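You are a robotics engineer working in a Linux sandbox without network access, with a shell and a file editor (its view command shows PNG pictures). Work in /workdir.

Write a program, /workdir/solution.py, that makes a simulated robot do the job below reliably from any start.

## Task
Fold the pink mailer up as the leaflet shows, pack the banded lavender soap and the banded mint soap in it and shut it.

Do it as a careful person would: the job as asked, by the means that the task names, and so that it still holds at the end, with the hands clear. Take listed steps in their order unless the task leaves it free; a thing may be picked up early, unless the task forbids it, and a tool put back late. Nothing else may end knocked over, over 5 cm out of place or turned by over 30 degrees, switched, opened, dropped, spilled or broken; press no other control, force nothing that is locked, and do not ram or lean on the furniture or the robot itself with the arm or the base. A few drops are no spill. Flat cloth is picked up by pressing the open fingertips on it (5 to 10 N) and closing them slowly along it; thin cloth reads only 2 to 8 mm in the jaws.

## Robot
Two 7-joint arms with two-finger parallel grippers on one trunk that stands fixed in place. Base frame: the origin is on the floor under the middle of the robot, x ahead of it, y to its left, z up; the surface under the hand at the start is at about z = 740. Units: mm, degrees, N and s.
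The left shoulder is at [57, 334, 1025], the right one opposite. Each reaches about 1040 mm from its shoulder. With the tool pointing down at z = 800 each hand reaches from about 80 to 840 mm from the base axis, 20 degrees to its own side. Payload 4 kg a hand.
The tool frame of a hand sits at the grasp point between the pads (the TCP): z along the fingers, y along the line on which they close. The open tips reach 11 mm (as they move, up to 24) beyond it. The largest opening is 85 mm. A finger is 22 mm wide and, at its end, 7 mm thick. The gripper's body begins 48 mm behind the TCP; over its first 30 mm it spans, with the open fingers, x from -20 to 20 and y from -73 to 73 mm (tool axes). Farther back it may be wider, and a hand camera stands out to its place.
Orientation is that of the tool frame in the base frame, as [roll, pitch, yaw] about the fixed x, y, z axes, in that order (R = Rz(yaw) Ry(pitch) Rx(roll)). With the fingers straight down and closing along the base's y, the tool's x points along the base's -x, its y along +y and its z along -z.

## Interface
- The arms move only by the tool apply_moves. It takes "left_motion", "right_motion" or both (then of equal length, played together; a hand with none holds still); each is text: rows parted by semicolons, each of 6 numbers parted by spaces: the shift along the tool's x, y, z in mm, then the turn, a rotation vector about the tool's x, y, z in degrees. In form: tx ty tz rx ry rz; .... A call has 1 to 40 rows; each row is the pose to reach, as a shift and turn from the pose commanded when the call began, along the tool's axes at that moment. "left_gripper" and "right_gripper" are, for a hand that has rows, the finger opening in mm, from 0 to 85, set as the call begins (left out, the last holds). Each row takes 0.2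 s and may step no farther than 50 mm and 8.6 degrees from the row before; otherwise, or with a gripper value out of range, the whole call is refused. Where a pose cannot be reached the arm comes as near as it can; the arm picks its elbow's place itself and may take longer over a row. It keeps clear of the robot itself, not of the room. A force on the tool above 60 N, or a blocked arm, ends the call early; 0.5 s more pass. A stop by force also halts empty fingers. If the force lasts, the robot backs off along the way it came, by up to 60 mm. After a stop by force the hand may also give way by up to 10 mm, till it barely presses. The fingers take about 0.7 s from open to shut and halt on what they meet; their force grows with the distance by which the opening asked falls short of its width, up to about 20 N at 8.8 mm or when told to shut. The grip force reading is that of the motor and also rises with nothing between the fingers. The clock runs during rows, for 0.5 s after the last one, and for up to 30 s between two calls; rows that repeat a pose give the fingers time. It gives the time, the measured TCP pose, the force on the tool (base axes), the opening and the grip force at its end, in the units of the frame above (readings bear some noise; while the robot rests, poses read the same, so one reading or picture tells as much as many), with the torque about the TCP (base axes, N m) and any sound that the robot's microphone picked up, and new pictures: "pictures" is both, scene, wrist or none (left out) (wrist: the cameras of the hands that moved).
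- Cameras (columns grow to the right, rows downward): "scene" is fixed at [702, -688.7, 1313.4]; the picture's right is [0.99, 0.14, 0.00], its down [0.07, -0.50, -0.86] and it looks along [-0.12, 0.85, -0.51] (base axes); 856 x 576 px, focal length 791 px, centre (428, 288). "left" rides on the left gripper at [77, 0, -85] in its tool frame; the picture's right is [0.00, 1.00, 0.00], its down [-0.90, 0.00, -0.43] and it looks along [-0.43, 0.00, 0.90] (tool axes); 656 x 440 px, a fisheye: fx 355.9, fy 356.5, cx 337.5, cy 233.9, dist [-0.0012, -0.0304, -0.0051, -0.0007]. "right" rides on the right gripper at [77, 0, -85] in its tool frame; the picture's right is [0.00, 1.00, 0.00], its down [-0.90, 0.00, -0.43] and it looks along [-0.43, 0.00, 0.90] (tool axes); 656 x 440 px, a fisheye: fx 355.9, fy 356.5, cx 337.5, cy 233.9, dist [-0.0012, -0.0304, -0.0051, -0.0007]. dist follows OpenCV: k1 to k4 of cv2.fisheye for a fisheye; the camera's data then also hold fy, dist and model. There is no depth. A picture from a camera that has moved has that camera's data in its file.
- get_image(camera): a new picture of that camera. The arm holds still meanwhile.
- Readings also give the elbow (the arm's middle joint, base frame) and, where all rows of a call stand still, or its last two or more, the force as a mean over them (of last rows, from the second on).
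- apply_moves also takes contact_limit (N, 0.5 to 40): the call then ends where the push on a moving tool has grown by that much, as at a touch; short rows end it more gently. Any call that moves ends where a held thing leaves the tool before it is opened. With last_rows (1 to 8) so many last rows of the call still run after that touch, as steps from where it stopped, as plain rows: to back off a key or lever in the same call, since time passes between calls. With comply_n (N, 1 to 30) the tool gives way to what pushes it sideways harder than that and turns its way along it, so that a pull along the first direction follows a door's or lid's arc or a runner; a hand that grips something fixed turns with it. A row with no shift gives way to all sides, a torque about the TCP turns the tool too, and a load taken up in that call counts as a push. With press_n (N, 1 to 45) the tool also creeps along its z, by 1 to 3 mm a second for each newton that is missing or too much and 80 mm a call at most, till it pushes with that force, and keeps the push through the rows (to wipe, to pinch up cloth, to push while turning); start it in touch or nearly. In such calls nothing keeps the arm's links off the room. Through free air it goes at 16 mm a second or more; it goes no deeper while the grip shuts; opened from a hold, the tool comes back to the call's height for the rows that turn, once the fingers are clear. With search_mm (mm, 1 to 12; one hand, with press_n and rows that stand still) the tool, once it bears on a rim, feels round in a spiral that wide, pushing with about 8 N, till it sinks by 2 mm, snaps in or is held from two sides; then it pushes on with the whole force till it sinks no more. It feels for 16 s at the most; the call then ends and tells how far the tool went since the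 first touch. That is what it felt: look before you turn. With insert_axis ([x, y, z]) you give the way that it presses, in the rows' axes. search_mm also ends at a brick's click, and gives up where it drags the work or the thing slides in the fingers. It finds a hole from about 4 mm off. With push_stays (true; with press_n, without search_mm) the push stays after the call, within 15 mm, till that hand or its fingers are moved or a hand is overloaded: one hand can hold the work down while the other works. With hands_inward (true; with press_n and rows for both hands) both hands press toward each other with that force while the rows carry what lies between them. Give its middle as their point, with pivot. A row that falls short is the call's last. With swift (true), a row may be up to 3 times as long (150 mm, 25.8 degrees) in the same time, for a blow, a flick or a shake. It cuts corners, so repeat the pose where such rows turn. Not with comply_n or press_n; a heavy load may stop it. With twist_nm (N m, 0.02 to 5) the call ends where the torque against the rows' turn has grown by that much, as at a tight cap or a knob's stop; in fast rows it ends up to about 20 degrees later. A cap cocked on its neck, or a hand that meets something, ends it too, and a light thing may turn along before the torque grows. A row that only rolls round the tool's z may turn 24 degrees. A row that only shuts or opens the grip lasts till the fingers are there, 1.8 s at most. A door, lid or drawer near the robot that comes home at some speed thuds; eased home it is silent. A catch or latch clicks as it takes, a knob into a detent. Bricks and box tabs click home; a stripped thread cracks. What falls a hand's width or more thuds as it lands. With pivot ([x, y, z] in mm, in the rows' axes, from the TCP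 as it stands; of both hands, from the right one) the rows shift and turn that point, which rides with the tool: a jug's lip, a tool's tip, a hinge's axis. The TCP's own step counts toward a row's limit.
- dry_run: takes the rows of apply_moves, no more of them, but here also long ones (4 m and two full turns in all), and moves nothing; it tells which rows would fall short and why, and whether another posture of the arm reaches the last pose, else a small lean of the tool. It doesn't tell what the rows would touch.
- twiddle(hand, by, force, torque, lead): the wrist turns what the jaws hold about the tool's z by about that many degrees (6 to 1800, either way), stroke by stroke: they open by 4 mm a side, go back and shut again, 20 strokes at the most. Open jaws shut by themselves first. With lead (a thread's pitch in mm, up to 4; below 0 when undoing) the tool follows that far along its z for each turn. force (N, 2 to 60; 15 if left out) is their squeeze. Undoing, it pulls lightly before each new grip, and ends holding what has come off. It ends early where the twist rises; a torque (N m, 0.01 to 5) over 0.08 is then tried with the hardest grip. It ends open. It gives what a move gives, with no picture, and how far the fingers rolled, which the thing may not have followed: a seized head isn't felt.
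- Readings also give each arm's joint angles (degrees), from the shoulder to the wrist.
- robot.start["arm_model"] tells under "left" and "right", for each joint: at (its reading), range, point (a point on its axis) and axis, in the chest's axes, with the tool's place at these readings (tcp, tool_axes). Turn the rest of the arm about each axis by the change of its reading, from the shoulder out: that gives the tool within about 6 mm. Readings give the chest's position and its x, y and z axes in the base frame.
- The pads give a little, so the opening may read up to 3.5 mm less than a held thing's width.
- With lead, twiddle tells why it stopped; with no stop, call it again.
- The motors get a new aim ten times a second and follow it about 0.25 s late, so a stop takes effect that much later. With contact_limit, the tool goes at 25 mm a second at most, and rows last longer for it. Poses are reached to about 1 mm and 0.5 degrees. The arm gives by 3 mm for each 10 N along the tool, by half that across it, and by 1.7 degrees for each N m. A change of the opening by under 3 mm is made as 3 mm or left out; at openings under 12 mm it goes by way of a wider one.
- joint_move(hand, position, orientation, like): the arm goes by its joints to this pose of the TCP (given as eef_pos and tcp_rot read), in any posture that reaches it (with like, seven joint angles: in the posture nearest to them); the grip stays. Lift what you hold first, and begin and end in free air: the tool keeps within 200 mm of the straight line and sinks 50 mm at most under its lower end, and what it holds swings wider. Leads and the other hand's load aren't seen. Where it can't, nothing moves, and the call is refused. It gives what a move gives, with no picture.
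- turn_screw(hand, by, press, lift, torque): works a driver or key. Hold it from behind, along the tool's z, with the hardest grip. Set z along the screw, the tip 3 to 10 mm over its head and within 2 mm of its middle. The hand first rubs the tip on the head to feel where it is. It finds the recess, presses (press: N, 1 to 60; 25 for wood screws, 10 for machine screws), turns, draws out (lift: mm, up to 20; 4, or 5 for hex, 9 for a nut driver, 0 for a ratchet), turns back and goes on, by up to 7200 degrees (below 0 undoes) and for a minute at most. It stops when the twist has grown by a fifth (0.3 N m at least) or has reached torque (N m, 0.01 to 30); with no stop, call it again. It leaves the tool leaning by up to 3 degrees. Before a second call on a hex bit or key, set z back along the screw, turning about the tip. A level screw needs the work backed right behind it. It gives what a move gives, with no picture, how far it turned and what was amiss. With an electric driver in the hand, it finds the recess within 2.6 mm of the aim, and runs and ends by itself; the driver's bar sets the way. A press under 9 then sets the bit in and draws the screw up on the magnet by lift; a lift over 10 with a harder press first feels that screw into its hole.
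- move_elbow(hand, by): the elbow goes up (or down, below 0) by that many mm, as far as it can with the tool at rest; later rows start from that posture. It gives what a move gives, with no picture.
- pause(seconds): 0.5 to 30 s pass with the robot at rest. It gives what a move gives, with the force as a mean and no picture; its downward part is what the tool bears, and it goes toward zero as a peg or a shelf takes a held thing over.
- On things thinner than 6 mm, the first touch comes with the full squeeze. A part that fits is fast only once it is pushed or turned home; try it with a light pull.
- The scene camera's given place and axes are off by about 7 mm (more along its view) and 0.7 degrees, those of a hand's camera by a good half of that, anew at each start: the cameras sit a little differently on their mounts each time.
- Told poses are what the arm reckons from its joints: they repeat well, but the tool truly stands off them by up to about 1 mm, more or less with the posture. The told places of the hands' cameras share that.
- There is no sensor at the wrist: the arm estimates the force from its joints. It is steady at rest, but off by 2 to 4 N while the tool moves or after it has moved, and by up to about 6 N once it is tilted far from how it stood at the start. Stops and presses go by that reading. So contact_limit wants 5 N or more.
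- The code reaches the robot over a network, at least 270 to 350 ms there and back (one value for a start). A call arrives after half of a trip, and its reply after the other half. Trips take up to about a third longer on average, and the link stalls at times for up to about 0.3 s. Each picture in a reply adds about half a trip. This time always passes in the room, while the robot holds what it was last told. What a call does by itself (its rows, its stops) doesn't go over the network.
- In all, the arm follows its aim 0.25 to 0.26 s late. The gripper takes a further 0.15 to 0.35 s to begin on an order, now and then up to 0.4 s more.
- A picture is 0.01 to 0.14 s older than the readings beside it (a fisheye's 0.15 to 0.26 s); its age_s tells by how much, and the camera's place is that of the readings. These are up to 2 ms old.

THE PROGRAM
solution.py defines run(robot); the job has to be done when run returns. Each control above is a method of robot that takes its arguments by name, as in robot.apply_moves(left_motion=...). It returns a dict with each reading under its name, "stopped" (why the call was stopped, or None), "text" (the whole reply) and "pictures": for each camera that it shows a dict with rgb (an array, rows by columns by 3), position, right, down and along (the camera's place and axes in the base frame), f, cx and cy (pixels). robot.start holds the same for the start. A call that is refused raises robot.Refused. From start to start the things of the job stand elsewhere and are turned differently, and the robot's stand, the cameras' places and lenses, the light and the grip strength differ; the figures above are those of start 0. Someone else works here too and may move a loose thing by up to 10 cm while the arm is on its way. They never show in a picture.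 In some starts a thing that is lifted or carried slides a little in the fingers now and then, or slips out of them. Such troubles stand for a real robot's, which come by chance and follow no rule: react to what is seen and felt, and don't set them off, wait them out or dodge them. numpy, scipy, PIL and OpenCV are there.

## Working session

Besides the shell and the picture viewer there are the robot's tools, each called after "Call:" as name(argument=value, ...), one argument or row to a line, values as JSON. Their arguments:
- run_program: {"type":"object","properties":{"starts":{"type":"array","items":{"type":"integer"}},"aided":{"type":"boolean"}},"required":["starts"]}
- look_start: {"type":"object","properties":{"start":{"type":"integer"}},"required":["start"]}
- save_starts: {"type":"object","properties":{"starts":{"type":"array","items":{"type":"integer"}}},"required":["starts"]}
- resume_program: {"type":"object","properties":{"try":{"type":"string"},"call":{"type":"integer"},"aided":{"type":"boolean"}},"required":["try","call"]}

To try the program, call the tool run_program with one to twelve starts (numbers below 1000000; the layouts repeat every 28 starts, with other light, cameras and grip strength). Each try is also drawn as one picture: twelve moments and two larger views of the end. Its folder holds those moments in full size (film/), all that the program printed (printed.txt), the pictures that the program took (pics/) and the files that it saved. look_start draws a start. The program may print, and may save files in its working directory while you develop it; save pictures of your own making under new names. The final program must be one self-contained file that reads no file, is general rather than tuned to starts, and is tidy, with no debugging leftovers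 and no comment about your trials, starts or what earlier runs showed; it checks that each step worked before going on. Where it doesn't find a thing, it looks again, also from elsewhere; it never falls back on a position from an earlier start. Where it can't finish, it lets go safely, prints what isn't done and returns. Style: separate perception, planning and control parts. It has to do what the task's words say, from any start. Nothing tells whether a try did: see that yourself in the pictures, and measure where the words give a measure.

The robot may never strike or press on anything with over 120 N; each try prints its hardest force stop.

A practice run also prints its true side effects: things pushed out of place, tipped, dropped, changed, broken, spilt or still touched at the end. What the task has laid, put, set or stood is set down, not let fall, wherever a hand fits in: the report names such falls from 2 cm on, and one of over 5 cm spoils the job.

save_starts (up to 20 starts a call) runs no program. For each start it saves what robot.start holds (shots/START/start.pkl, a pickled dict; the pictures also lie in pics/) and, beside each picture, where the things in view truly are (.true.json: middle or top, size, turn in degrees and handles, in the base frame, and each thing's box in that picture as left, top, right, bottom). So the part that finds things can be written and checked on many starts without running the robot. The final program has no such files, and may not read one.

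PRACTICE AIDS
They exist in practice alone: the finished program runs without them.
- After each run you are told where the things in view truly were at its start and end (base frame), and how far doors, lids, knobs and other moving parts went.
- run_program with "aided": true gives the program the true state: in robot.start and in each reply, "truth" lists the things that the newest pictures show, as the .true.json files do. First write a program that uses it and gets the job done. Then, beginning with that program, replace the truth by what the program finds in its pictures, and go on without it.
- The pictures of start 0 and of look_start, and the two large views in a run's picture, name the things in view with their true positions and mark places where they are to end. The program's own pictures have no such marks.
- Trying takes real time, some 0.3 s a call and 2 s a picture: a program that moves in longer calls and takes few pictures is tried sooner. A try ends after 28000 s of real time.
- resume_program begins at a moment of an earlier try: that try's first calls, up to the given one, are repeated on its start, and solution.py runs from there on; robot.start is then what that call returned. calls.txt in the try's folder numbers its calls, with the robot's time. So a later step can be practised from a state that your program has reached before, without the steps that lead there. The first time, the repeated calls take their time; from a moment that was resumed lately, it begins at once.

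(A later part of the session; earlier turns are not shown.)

```bash
cd /workdir && wc -l src/*.py && cat src/00_head.py src/05_card.py src/10_hand.py
```

```text
  129 src/00_head.py
   96 src/05_card.py
   34 src/10_hand.py
  356 src/20_see.py
  109 src/30_arm.py
  330 src/40_strokes.py
  136 src/50_route.py
   80 src/55_steps.py
  197 src/57_sites.py
  109 src/60_control.py
  138 src/65_pilot.py
  210 src/70_job.py
 1924 total
"""Folds the pink mailer, packs the two banded soaps in it and shuts it.

Parts: geometry (frames, the card and the hand), perception (pictures to poses and angles),
planning (hand paths, arm postures, the place to work at), control (calls to the robot), the job.
Units are mm, degrees, N and s. The mailer's frame lies on the table under the middle of its base,
with x to the right and y toward the lid.
"""
from dataclasses import dataclass, field, replace
from functools import partial

import cv2
import numpy as np
from scipy import ndimage
from scipy.optimize import least_squares
from scipy.spatial.transform import Rotation

# ======================================================================================== geometry

TABLE_Z = 740.0
HANDS = ('left', 'right')
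SIDE = {'left': -1, 'right': 1}
OTHER = {'left': 'right', 'right': 'left'}
OUTWARD = {'left': 180, 'right': 0}
UPRIGHT = np.eye(3)


def sin(degrees):
    return np.sin(np.radians(degrees))


def cos(degrees):
    return np.cos(np.radians(degrees))


def wrap(degrees, period=360):
    return (degrees + period / 2) % period - period / 2


def bearing(vector):
    vector = np.asarray(vector)
    return np.degrees(np.arctan2(vector[..., 1], vector[..., 0]))


def rot(axis, degrees):
    return Rotation.from_euler(axis, degrees, degrees=True).as_matrix()


def from_rotvec(degrees):
    return Rotation.from_rotvec(degrees, degrees=True).as_matrix()


def to_rotvec(matrix):
    return Rotation.from_matrix(matrix).as_rotvec(degrees=True)


def roll_pitch_yaw(matrix):
    yaw = bearing(matrix[:, 0])
    rest = rot('z', -yaw) @ matrix
    return [float(angle) for angle in (bearing((rest[1, 1], -rest[1, 2])), bearing((rest[0, 0], -rest[2, 0])), yaw)]


def leaning(toward, degrees):
    """Rotation that tips the vertical toward a bearing."""
    return from_rotvec(np.array([-sin(toward), cos(toward), 0]) * degrees)


def pose(position=(0, 0, 0), rotation=UPRIGHT):
    result = np.eye(4)
    result[:3, :3], result[:3, 3] = rotation, position
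    return result


def on_table(x, y, yaw):
    return pose((x, y, TABLE_Z), rot('z', yaw))


def place_of(frame):
    return np.array([frame[0, 3], frame[1, 3], bearing(frame[:, 0])])


def distance_between(place, other):
    """How far a point 100 mm from the middle moves at most, from one place (x, y, yaw) to another."""
    return np.linalg.norm(place[:2] - other[:2]) + 100 * abs(sin(wrap(place[2] - other[2]) / 2)) * 2


def inverse(frame):
    return pose(-frame[:3, :3].T @ frame[:3, 3], frame[:3, :3].T)


def apply(frame, points):
    return np.asarray(points, float) @ frame[:3, :3].T + frame[:3, 3]


def placed(places, points):
    """Points of a thing's own frame for each of many places (x, y, yaw); heights stay as they are."""
    x, y, yaw = np.asarray(places, float).T[..., None]
    moved = [x + cos(yaw) * points[:, 0] - sin(yaw) * points[:, 1], y + sin(yaw) * points[:, 0] + cos(yaw) * points[:, 1]]
    return np.stack(moved + [points[:, 2] + 0 * x], -1)


def shifted(frame, x=0.0, y=0.0, z=0.0):
    return pose((x, y, z)) @ frame


def raised(frame, height):
    return shifted(frame, z=height)


def backed(frame, distance):
    """The tool pose drawn back along its fingers."""
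    return frame @ pose((0, 0, -distance))


def between(first, last, share):
    turn = to_rotvec(first[:3, :3].T @ last[:3, :3])
    return pose(first[:3, 3] * (1 - share) + last[:3, 3] * share, first[:3, :3] @ from_rotvec(turn * share))


def subdivide(first, poses, step, turn):
    """The poses that follow the first one, with more put in so that no step is too long."""
    result = []
    for last in poses:
        change = inverse(first) @ last
        parts = max(1, np.linalg.norm(change[:3, 3]) / step, np.linalg.norm(to_rotvec(change[:3, :3])) / turn)
        parts = int(np.ceil(parts - 1e-6))
        result += [between(first, last, (i + 1) / parts) for i in range(parts)]
        first = last
    return result

CARD = 3.0           # thickness; the creases lie in its middle
HALF_DEPTH = 54.0    # from the middle of the base to the front and the back crease
HALF_WIDTH = 88.0    # and to the side creases
WALL = 65.0
LID = 104.5
RIM = 68.2           # top of a finished side wall
SOAP = (78.0, 50.0, 19.0)
SOAPS = ('lavender', 'mint')


def cut_pattern():
    """For each panel of the flat blank: the panel that it hangs on, a point and the axis of its crease, its outline."""
    def across(half):
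        return half + [(-x, y) for x, y in half[::-1]]

    def lengthwise(half):
        return half + [(x, -y) for x, y in half[::-1]]

    panels = {
        'base': (None, (0, 0), (1, 0), across([(88, -54), (88, 54)])),
        'front wall': ('base', (0, -54), (-1, 0), across([(4, -109), (9, -113), (10, -118.5), (85, -118.5), (85, -54)])),
        'back wall': ('base', (0, 54), (1, 0), across([(85, 54), (85, 119)])),
        'lid': ('back wall', (0, 119), (1, 0), across([(77, 119), (77, 223.5)])),
        'tuck flap': ('lid', (0, 223.5), (1, 0),
                      across([(71.5, 223.5), (71.5, 262), (68.8, 272), (61.5, 279.3), (51.5, 282)]))}
    ear = [(85, 57.8), (131, 57.8), (135, 60), (135, 100), (110, 114.5), (85, 117)]
    for hand, side in SIDE.items():
        for name, parent, x, outline in (
                ('outer wall', 'base', 88, lengthwise([(88, -54.5), (153.2, -54.5)])),
                ('wall top', f'{hand} outer wall', 153.2, lengthwise([(153.2, -53), (160.1, -53)])),
                ('inner wall', f'{hand} wall top', 160.1,
                 lengthwise([(160.1, -51), (222, -48.5), (222, -38), (225, -36), (225, -20), (222, -18)])),
                ('front ear', 'front wall', 85, [(x, -y) for x, y in ear[::-1]]),
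                ('back ear', 'back wall', 85, ear),
                ('wing', 'lid', 77, [(77, 121), (97, 127), (114, 137), (126, 151), (132, 167), (132, 198), (77, 217.5)])):
            panels[f'{hand} {name}'] = (parent, (x * side, 0), (0, -side), [(x * side, y) for x, y in outline[::side]])
    return panels


class Mailer:
    """The card as hinged panels: where its base lies (x, y, yaw) and the angle of each crease."""

    PATTERN = cut_pattern()
    NAMES = list(PATTERN)

    def __init__(self, place, angles=None):
        self.place = np.array(place, float)
        self.angles = np.zeros(len(self.NAMES)) if angles is None else np.array(angles, float)

    def __getitem__(self, name):
        return self.angles[self.NAMES.index(name)]

    def bent(self, angles):
        return Mailer(self.place, [angles.get(name, now) for name, now in zip(self.NAMES, self.angles)])

    def at(self, place):
        return Mailer(place, self.angles)

    def spread(self):
        """By how much each angle may change unseen: hardly at a flat crease, more at a bent one."""
        return np.where(self.angles > 15, 4.0, 1.0) * (np.arange(len(self.NAMES)) > 0) + 1e-3

    @property
    def frame(self):
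        return on_table(*self.place)

    def panel_frames(self):
        """For each panel, what takes the middle of the flat card to the mailer's frame."""
        frames = {None: pose((0, 0, CARD / 2))}
        for (name, (parent, (x, y), (a, b), _)), c, s in zip(self.PATTERN.items(), cos(self.angles), sin(self.angles)):
            turn = np.array([[c + a * a * (1 - c), 0, b * s], [0, c + b * b * (1 - c), -a * s], [-b * s, a * s, c]])
            frames[name] = frames[parent] @ pose((x, y, 0) - turn @ (x, y, 0), turn)
        return np.array([frames[name] for name in self.NAMES])

    def locate(self, panels, points, faces=0):
        """Points of the flat card in the mailer's frame; faces is 1 for the inside, -1 for the outside."""
        flat = np.c_[points, faces * np.full(len(points), CARD / 2), np.ones(len(points))]
        return np.einsum('nij,nj->ni', self.panel_frames()[panels], flat)[:, :3]


def trace_outlines(spacing=7):
    """Points along the outlines of all panels: the panel of each, its place on the flat card, the outward direction."""
    rows = []
    for index, (*_, outline) in enumerate(Mailer.PATTERN.values()):
        for first, last in zip(np.array(outline, float), np.roll(outline, -1, axis=0)):
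            length = np.linalg.norm(last - first)
            count = max(1, round(length / spacing))
            outward = np.array([last[1] - first[1], first[0] - last[0]]) / length
            rows += [(index, *(first + (last - first) * (i + 0.5) / count), *outward) for i in range(count)]
    rows = np.array(rows)
    return rows[:, 0].astype(int), rows[:, 1:3], rows[:, 3:]


EDGE_PANELS, EDGE_POINTS, EDGE_NORMALS = trace_outlines()



def fingertip_reach(width):
    """How far the fingertips stand beyond the TCP at an opening."""
    return np.sqrt(57.5 ** 2 - (width / 2 - 5.5) ** 2) - 33


def tool(point, camera, lean=UPRIGHT, width=0, offset=(0, 0, 0)):
    """Tool pose whose fingertips (their middle, plus an offset along the tool's axes) are at a point.

    The hand points down with its camera toward a bearing, and is then tipped by the lean.
    """
    tip = np.array(offset, float) + (0, 0, fingertip_reach(width))
    return pose(point, lean @ rot('z', camera) @ np.diag([1.0, -1, -1])) @ pose(-tip)


def finger_outline(width):
    """Points along the outer edges of both fingers, in the tool's frame."""
    back = np.arange(100.0)
    y = width / 2 + np.interp(back, [0, 37, 38, 48, 75, 88], [7.5, 7.5, 20, 31, 55 - width / 4, 64 - width / 2])
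    x = np.interp(back, [37, 38, 70, 72], [11, 14, 14, 19])
    return np.vstack([np.c_[i * x, j * y, fingertip_reach(width) - back] for i in (1, -1) for j in (1, -1)])


def touching(hand_pose, point, normal, counts=None, width=0, outline=None):
    """The pose shifted along a panel's normal till the fingers just touch it; counts picks the points that can."""
    points = apply(hand_pose, finger_outline(width) if outline is None else outline)
    if counts:
        points = points[counts(points)]
    return pose(normal * (CARD / 2 - ((points - point) @ normal).min())) @ hand_pose


def mirrored(hand_pose):
    return np.diag([-1, 1, 1, 1]) @ hand_pose @ np.diag([1, -1, 1, 1])
```

```bash
cd /workdir && cat src/20_see.py
```

```text
# ====================================================================================== perception


class Camera:
    """What has been learnt about a camera: the table's colour in it, and how it sits off its told place."""

    def __init__(self, name):
        self.cast = None
        self.error = np.zeros(6)
        self.doubt = np.repeat((8.0, 0.8) if name == 'scene' else (4.0, 0.4), 3)


class View:
    """A picture, with its colours told apart by how they differ from the table's."""

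    def __init__(self, picture, camera):
        self.camera = camera
        self.told = pose(picture['position'], np.array([picture[axis] for axis in ('right', 'down', 'along')]).T)
        self.focal = np.array([picture['f'], picture.get('fy', picture['f'])])
        self.centre = np.array([picture['cx'], picture['cy']]) - 0.5
        self.lens = np.r_[1, picture['dist']] if picture.get('model') == 'fisheye' else None
        rgb = cv2.GaussianBlur(picture['rgb'].astype(np.float32), (0, 0), 0.8)
        chroma = np.log((rgb[..., ::2] + 4) / (rgb[..., 1:2] + 4))
        self.grey, lit = rgb.mean(-1), rgb.max(-1) > 22
        if camera.cast is None:
            camera.cast = self.table_colour(chroma[rgb[..., 1] > 45])
        red, blue = np.moveaxis(chroma - camera.cast.astype(np.float32), -1, 0)
        self.pinkness = np.minimum.reduce([red, 0.73 * (red + blue), 0.3 + red - blue + red.clip(0) / 3]) * lit - 0.26
        self.table = (abs(red + 0.05) < 0.13) & (abs(blue + 0.03) < 0.13) & lit
        self.backdrop = self.table | (blue < -0.08) & lit
        self.vote = (self.pinkness > 0).astype(np.float32) - self.table
        self.soaps = {'lavender': (blue > 0.45) & (blue > red + 0.05) & lit, 'mint': (red < -0.25) & (blue < 0) & lit}

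    @staticmethod
    def table_colour(chroma):
        """The least red of the colours that fill much of the picture."""
        bins = np.arange(-0.8, 0.8, 0.02)
        shares = ndimage.uniform_filter(np.histogram2d(*chroma.T, bins=bins)[0], 5) * 25 / len(chroma)
        peaks = np.argwhere((shares == ndimage.maximum_filter(shares, 5)) & (shares >= min(0.05, shares.max())))
        return np.median(chroma[np.linalg.norm(chroma - bins[peaks[0]] - 0.01, axis=1) < 0.07], axis=0)

    @property
    def frame(self):
        return self.told @ pose(self.camera.error[:3], from_rotvec(self.camera.error[3:]))

    def project(self, points):
        local = apply(inverse(self.frame), points)
        aside = np.hypot(local[..., 0], local[..., 1]) + 1e-9
        angle = np.minimum(np.arctan2(aside, local[..., 2]), 1.4)
        radius = np.tan(angle) if self.lens is None else angle * np.polyval(self.lens[::-1], angle ** 2)
        return self.centre + self.focal * local[..., :2] * (radius / aside)[..., None]

    def on_plane(self, pixels, height):
        """Where the rays through some pixels meet a level plane."""
        offset = (pixels - self.centre) / self.focal
        radius = np.linalg.norm(offset, axis=-1, keepdims=True) + 1e-9
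        angle = np.arctan(radius) if self.lens is None else radius
        for _ in range(0 if self.lens is None else 4):
            angle = radius / np.polyval(self.lens[::-1], angle ** 2)
        frame = self.frame
        rays = np.concatenate([offset / radius * np.sin(angle), np.cos(angle)], -1) @ frame[:3, :3].T
        return frame[:3, 3] + rays * (height - frame[2, 3]) / np.minimum(rays[..., 2:], -0.02)

    @staticmethod
    def sample(image, pixels, smooth=False):
        rows_columns = np.moveaxis(pixels[..., ::-1], -1, 0)
        return ndimage.map_coordinates(image, rows_columns, order=int(smooth), cval=0)

    def inside(self, pixels, border=4):
        return ((pixels > border) & (pixels < np.array(self.table.shape[::-1]) - 1 - border)).all(-1)

    def faces(self, mailer):
        """For each point of the outlines, the face of the card that is turned toward the camera."""
        frames = mailer.frame @ mailer.panel_frames()
        return np.sign(((self.frame[:3, 3] - frames[:, :3, 3]) * frames[:, :3, 2]).sum(1))[EDGE_PANELS]

    def outline(self, mailer, faces, shifts=0):
        return self.project(apply(mailer.frame, mailer.locate(EDGE_PANELS, EDGE_POINTS + shifts, faces)))

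    def silhouette(self, mailer):
        pixels = np.round(self.outline(mailer, self.faces(mailer)) * 8).astype(np.int32)
        mask = np.zeros(self.table.shape, np.uint8)
        for index in range(len(Mailer.NAMES)):
            cv2.fillPoly(mask, [pixels[EDGE_PANELS == index]], 1, shift=3)
        return mask

    def agreement(self, mailer):
        return self.vote[self.silhouette(mailer) > 0].sum()


class EdgeMatch:
    """Pairs the points on the mailer's silhouette with the nearest places where pink gives way to the background."""

    def __init__(self, view, mailer, reach):
        self.view, self.faces = view, view.faces(mailer)
        pixels = view.outline(mailer, self.faces)
        along = view.outline(mailer, self.faces, EDGE_NORMALS[:, ::-1] * (1, -1)) - pixels
        normals = along[:, ::-1] * (1, -1) / (np.linalg.norm(along, axis=1, keepdims=True) + 1e-9)
        normals *= np.sign(((view.outline(mailer, self.faces, EDGE_NORMALS) - pixels) * normals).sum(1))[:, None]
        mask = view.silhouette(mailer)
        bare = view.inside(pixels) & (view.sample(mask, pixels + 2.5 * normals) + view.sample(mask, pixels + 7 * normals) == 0)
        steps = np.arange(-reach, reach + 1.0)
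        lines = pixels[:, None] + normals[:, None] * steps[:, None]
        profile = view.sample(view.pinkness, lines, smooth=True)
        crossing = (profile[:, :-1] > 0) & (profile[:, 1:] <= 0)
        crossing &= view.sample(view.backdrop, lines[:, :-1] + 5 * normals[:, None])
        offsets = steps[:-1] + profile[:, :-1] / np.maximum(profile[:, :-1] - profile[:, 1:], 1e-6)
        offsets = np.where(crossing, offsets, np.inf)
        offsets = offsets[np.arange(len(pixels)), abs(offsets).argmin(1)]
        self.used = bare & np.isfinite(offsets)
        self.normals = normals[self.used]
        self.targets = pixels[self.used] + self.normals * offsets[self.used, None]
        belied = (view.sample(view.table, pixels - 4 * normals) | (view.sample(view.pinkness, pixels + 4 * normals) > 0))
        self.hits, self.misses = (bare & (abs(offsets) < 2)).sum(), (bare & belied).sum()

    def residuals(self, mailer):
        return ((self.view.outline(mailer, self.faces)[self.used] - self.targets) * self.normals).sum(1)


def fit_mailer(views, expected, spread, calibrate=()):
    """Fits place and angles to the edges in some views, and with them the errors of the cameras to calibrate.

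    Spread tells for each crease by how much its angle may differ from the expected one.
    Gives the mailer, the number of edge points that bear it out and the number that belie it.
    """
    count = len(Mailer.NAMES)
    prior = np.concatenate([expected.place, expected.angles] + [np.zeros(6) for _ in calibrate])
    doubt = np.concatenate([(50, 50, 20), spread] + [camera.doubt for camera in calibrate])
    values = np.concatenate([prior[:3 + count]] + [camera.error for camera in calibrate])

    def unpack(values):
        for camera, error in zip(calibrate, values[3 + count:].reshape(-1, 6)):
            camera.error = error
        return Mailer(values[:3], values[3:3 + count])

    def residuals(values):
        mailer = unpack(values)
        return np.concatenate([match.residuals(mailer) for match in matches])

    for reach in (20, 16, 12, 8, 5, 4, 3, 3):
        matches = [EdgeMatch(view, unpack(values), reach) for view in views]
        now = residuals(values)
        weights = 0.5 / (1 + (now / (reach / 3)) ** 2)
        jacobian = np.array([(residuals(values + 0.05 * unit) - now) / 0.05 for unit in np.eye(len(values))])
        values = values - np.linalg.solve(jacobian * weights @ jacobian.T + np.diag(doubt ** -2),
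                                          jacobian @ (weights * now) + (values - prior) / doubt ** 2)
    matches = [EdgeMatch(view, unpack(values), 3) for view in views]
    return unpack(values), sum(match.hits for match in matches), sum(match.misses for match in matches)


def search_place(views, mailer, span, turn):
    """The place near the mailer's present one at which its panels best cover what is pink."""
    points = mailer.locate(EDGE_PANELS[::5], (EDGE_POINTS - 5 * EDGE_NORMALS)[::5])
    best = mailer.place
    for span, step, turn, yaw_step in ((span, 20, turn, 10), (20, 5, 10, 2.5)):
        shifts = np.arange(-span, span + 1, step)
        places = best + np.stack(np.meshgrid(shifts, shifts, np.arange(-turn, turn + 0.1, yaw_step)), -1).reshape(-1, 3)
        moved = placed(places, points) + (0, 0, TABLE_Z)
        votes = sum(view.sample(view.vote, view.project(moved)).sum(1) for view in views)
        best = places[votes.argmax()]
    return mailer.at(best)


def search_angle(views, mailer, crease):
    """The angle of one crease at which the silhouette best covers what is pink; in doubt it stays."""
    choices = [mailer.bent({crease: angle}) for angle in [mailer[crease], *range(0, 125, 6)]]
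    votes = [sum(view.agreement(choice) for view in views) for choice in choices]
    return choices[np.argmax(votes)] if max(votes) > votes[0] + 40 else mailer


def find_mailer(views, expected, spread, crease=None, calibrate=()):
    """The mailer as the views show it, where it was expected or near there, or None; a crease may have any angle."""
    for moved in (False, True):
        mailer = search_place(views, expected, 140, 40) if moved else expected
        if crease:
            mailer = search_angle(views, mailer, crease)
        mailer, hits, misses = fit_mailer(views, mailer, spread, calibrate)
        if hits > 50 and misses < hits / 6:
            return mailer
    return None


def find_blank(views, calibrate):
    """Searches for the flat blank around the largest pink patches on the table."""
    cells = np.stack(np.meshgrid(np.arange(100, 1200, 8.0), np.arange(-1100, 1100, 8.0), [TABLE_Z + CARD]), -1)[:, :, 0]
    pink = sum(view.sample(view.vote, view.project(cells)) for view in views) > 0
    labels, _ = ndimage.label(ndimage.binary_opening(pink, iterations=2))
    sizes = np.bincount(labels.ravel())[1:]
    for label in np.argsort(-sizes)[:min(3, (sizes > 300).sum())] + 1:
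        x, y, _ = cells[labels == label].mean(0)
        blank = search_place(views, Mailer((x, y, 0)), 160, 180)
        blank, hits, misses = fit_mailer(views, blank, blank.spread(), calibrate)
        if hits > 150 and misses < hits / 6:
            return blank
    return None


def find_soap(view, name, bottom=TABLE_Z):
    """The frames (y along the bar) at which a bar of soap fits the patches of its colour, the best fitting first."""
    mask = cv2.morphologyEx(view.soaps[name].astype(np.uint8), cv2.MORPH_OPEN, np.ones((2, 2)), anchor=(0, 0))
    pixels = np.argwhere(mask & view.soaps[name])[:, ::-1].astype(float)
    points = view.on_plane(pixels, bottom + SOAP[2] * 0.7)[:, :2]
    corners = np.array([(x, y, z) for x in (-0.5, 0.5) for y in (-0.5, 0.5) for z in (0, 1)]) * (SOAP[1], SOAP[0], SOAP[2])
    directions = np.c_[cos(np.arange(0, 360, 15)), sin(np.arange(0, 360, 15))].T
    found = []
    while len(points) > 60 and len(found) < 4:
        seeds = points[::len(points) // 30]
        middle = seeds[(np.linalg.norm(points - seeds[:, None], axis=-1) < 45).sum(1).argmax()]
        for radius in (90, 75, 62):
            own = np.linalg.norm(points - middle, axis=1) < radius
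            middle = (points[own].min(0) + points[own].max(0)) / 2
        extent = (pixels[own] @ directions).max(0)
        scale = np.linalg.norm(view.frame[:3, 3] - (*middle, bottom)) / view.focal[0]

        def gaps(values):
            seen = view.project(placed(values[None, :3], corners)[0] + (0, 0, bottom))
            return np.r_[((seen @ directions).max(0) - extent) * scale - values[3], values[3] - 1]

        axis = np.linalg.eigh(np.cov(points[own].T) + np.eye(2))[1][:, 1] if own.sum() > 2 else (1, 0)
        fit = least_squares(gaps, (*middle, bearing(axis) - 90, 1), loss='soft_l1', f_scale=1.5)
        cut_off = not view.inside(pixels[own], 2).all()
        found.append(SoapSighting(fit.x[:3], np.sqrt(np.mean(fit.fun ** 2)) + 5 * cut_off, scale))
        pixels, points = pixels[~own], points[~own]
    return sorted((sighting for sighting in found if sighting.misfit < 3.2), key=lambda sighting: sighting.misfit)


def locate_soap(views, name, room, near=None):
    """The place on the table that most views give for a soap, or None."""
    sightings = [sighting for view in views for sighting in find_soap(view, name)
                 if room.lookup(room.to_edge, sighting.place) > 0
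                 and (near is None or np.linalg.norm(sighting.place[:2] - near[:2]) < 200)]

    def doubt(one):
        return one.misfit * one.grain / sum(np.linalg.norm(one.place[:2] - other.place[:2]) < 25 for other in sightings) ** 2

    return min(sightings, key=doubt).place if sightings else None


def soap_in_box(view, name, mailer):
    """Where in the mailer's frame a soap shows inside the box, or None."""
    pixels = np.argwhere(view.soaps[name])[:, ::-1]
    points = apply(inverse(mailer.frame), view.on_plane(pixels, TABLE_Z + CARD + SOAP[2]))[:, :2]
    points = points[(abs(points) < (HALF_WIDTH - 4, HALF_DEPTH + 2)).all(1)]
    area = len(points) * (np.linalg.norm(view.frame[:3, 3] - mailer.frame[:3, 3]) / view.focal[0]) ** 2
    return np.median(points, axis=0) if area > 350 else None


@dataclass
class SoapSighting:
    place: np.ndarray
    misfit: float  # mm
    grain: float   # mm for each pixel


class Room:
    """The table and what stands on it. A spot is known to be free where a camera sees the table through it."""

    CELL = 10.0
    CORNER = np.array([0.0, -1300.0, TABLE_Z])
    SHAPE = (130, 260, 46)
    TALLEST = 290

    def __init__(self, views=(), mailer=None):
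        cells = np.moveaxis(np.indices(self.SHAPE), 0, -1) * self.CELL + self.CORNER
        self.table = self.heights = np.zeros(self.SHAPE[:2])
        if views:
            self.carve(cells[:, :, :int(self.TALLEST / self.CELL)], views, mailer)
        else:
            self.heights = self.TALLEST * (cells[:, :, 0, 0] > 300)
        self.space = ndimage.distance_transform_edt(cells[..., 2] >= TABLE_Z + self.heights[..., None]) * self.CELL
        self.to_things = self.signed_distance(self.heights > 0)
        self.to_edge = self.signed_distance(self.table == 0)

    def carve(self, cells, views, mailer):
        free, ground = np.zeros(cells.shape[:3], bool), np.zeros(cells.shape[:2], bool)
        for view in views:
            mask = self.flat_ground(view, mailer)
            seen = view.sample(mask, view.project(cells))
            free |= seen
            # The table's side has the colour of its top, so a spot must pass a little lower down as well.
            ground |= seen[:, :, 0] & view.sample(mask, view.project(cells[:, :, 0] - (0, 0, 25)))
        labels, _ = ndimage.label(ndimage.binary_opening(ground, iterations=2))
        ground = np.argwhere(labels == np.bincount(labels[labels > 0]).argmax())[:, ::-1].astype(np.int32)
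        self.table = cv2.fillConvexPoly(np.zeros(self.SHAPE[:2], np.uint8), cv2.convexHull(ground), 1)
        corners = cv2.boxPoints(cv2.minAreaRect(ground))
        top = cv2.fillConvexPoly(np.zeros_like(self.table), np.round(corners).astype(np.int32), 1)
        heights = np.where(free.any(2), free.argmax(2) * self.CELL, self.TALLEST)
        self.heights = ndimage.grey_opening(heights * ndimage.binary_erosion(top, iterations=3), size=2)
        spots = cells[:, :, 0, :2]
        self.trim_leaflet(spots, views, mailer.place[:2])
        # A table may well stand against a wall with the long side that is turned away from the robot.
        corners = corners[:, ::-1] * self.CELL + self.CORNER[:2]
        across = min((corners[1] - corners[0], corners[2] - corners[1]), key=np.linalg.norm)
        across = across / np.linalg.norm(across) * np.sign(across @ corners.mean(0))
        self.heights[spots @ across > (corners @ across).max()] = 1000

    def trim_leaflet(self, spots, views, near):
        """Cuts the nearest tall block back to the leaning board on which the views agree, if there is one."""
        distances = np.where(self.heights >= self.TALLEST, np.linalg.norm(spots - near, axis=-1), np.inf)
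        if distances.min() > 700:
            return
        labels, _ = ndimage.label(self.heights > 0)
        block = labels == labels.flat[distances.argmin()]
        corners = cv2.approxPolyDP(cv2.convexHull(spots[block].astype(np.float32)), 14, True)[:, 0]
        sides = [side for side in zip(corners, np.roll(corners, 1, axis=0)) if np.linalg.norm(side[1] - side[0]) > 250]
        if not sides:
            return
        first, last = min(sides, key=lambda side: np.linalg.norm(np.mean(side, axis=0) - near))
        back = (last - first)[::-1] * (1, -1) / np.linalg.norm(last - first)
        back *= np.sign(back @ (first - near))
        foot = np.pad(np.linspace(first, last, 70)[8:-8], ((0, 0), (0, 1))) + (0, 0, TABLE_Z)

        def agreement(lean):
            face = foot + np.arange(20, 220, 5)[:, None, None] * np.r_[back * sin(lean), cos(lean)]
            prints = []
            for view in views:
                pixels = view.project(face)
                if view.inside(pixels).mean() > 0.8:
                    grey = np.log(view.sample(view.grey, pixels) + 10)
                    detail = np.clip(ndimage.gaussian_filter(grey, 1.5) - ndimage.gaussian_filter(grey, 5), -0.15, 0.15)
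                    prints.append(detail.ravel())
            return np.sort(np.triu(np.corrcoef(prints), 1).ravel())[-2:].mean() if len(prints) > 1 else 0

        score, lean = max((agreement(lean), lean) for lean in range(4, 50, 2))
        if score > 0.4:
            face = ((spots - first) @ back + 15) * cos(lean) / sin(lean)
            self.heights[block] = np.clip(face, 20, self.heights)[block]

    @staticmethod
    def flat_ground(view, mailer):
        """The pixels that show the table, the flat blank or a soap."""
        mask = view.table | (view.silhouette(mailer) > 0) & (view.pinkness > 0)
        mask = mask.astype(np.uint8)
        for name in SOAPS:
            for sighting in find_soap(view, name):
                rim = [(31 * x, 45 * y, z) for x in (-1, 1) for y in (-1, 1) for z in (0, SOAP[2])]
                pixels = view.project(apply(on_table(*sighting.place), rim)).astype(np.int32)
                cv2.fillConvexPoly(mask, cv2.convexHull(pixels), 1)
        blank = cv2.dilate(view.silhouette(mailer), np.ones((9, 9)))
        mask = cv2.morphologyEx(mask, cv2.MORPH_CLOSE, np.ones((3, 3))) | blank & cv2.dilate(mask, np.ones((9, 9)))
        _, labels, stats, _ = cv2.connectedComponentsWithStats(cv2.erode(mask, np.ones((3, 3))), connectivity=4)
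        return (labels > 0) & (stats[labels, cv2.CC_STAT_AREA] > 2500)

    def signed_distance(self, mask):
        cells = np.where(mask, 0.5 - ndimage.distance_transform_edt(mask), ndimage.distance_transform_edt(~mask) - 0.5)
        return cells * self.CELL

    def lookup(self, grid, points):
        index = np.round((points[..., :grid.ndim] - self.CORNER[:grid.ndim]) / self.CELL).astype(int)
        return grid[tuple(np.moveaxis(np.clip(index, 0, np.array(grid.shape) - 1), -1, 0))]

    def clearance(self, balls, radii):
        above = np.maximum(0, balls[..., 2] - TABLE_Z - self.CELL * self.SHAPE[2])
        return (self.lookup(self.space, balls) + above - radii).min(-1)
```

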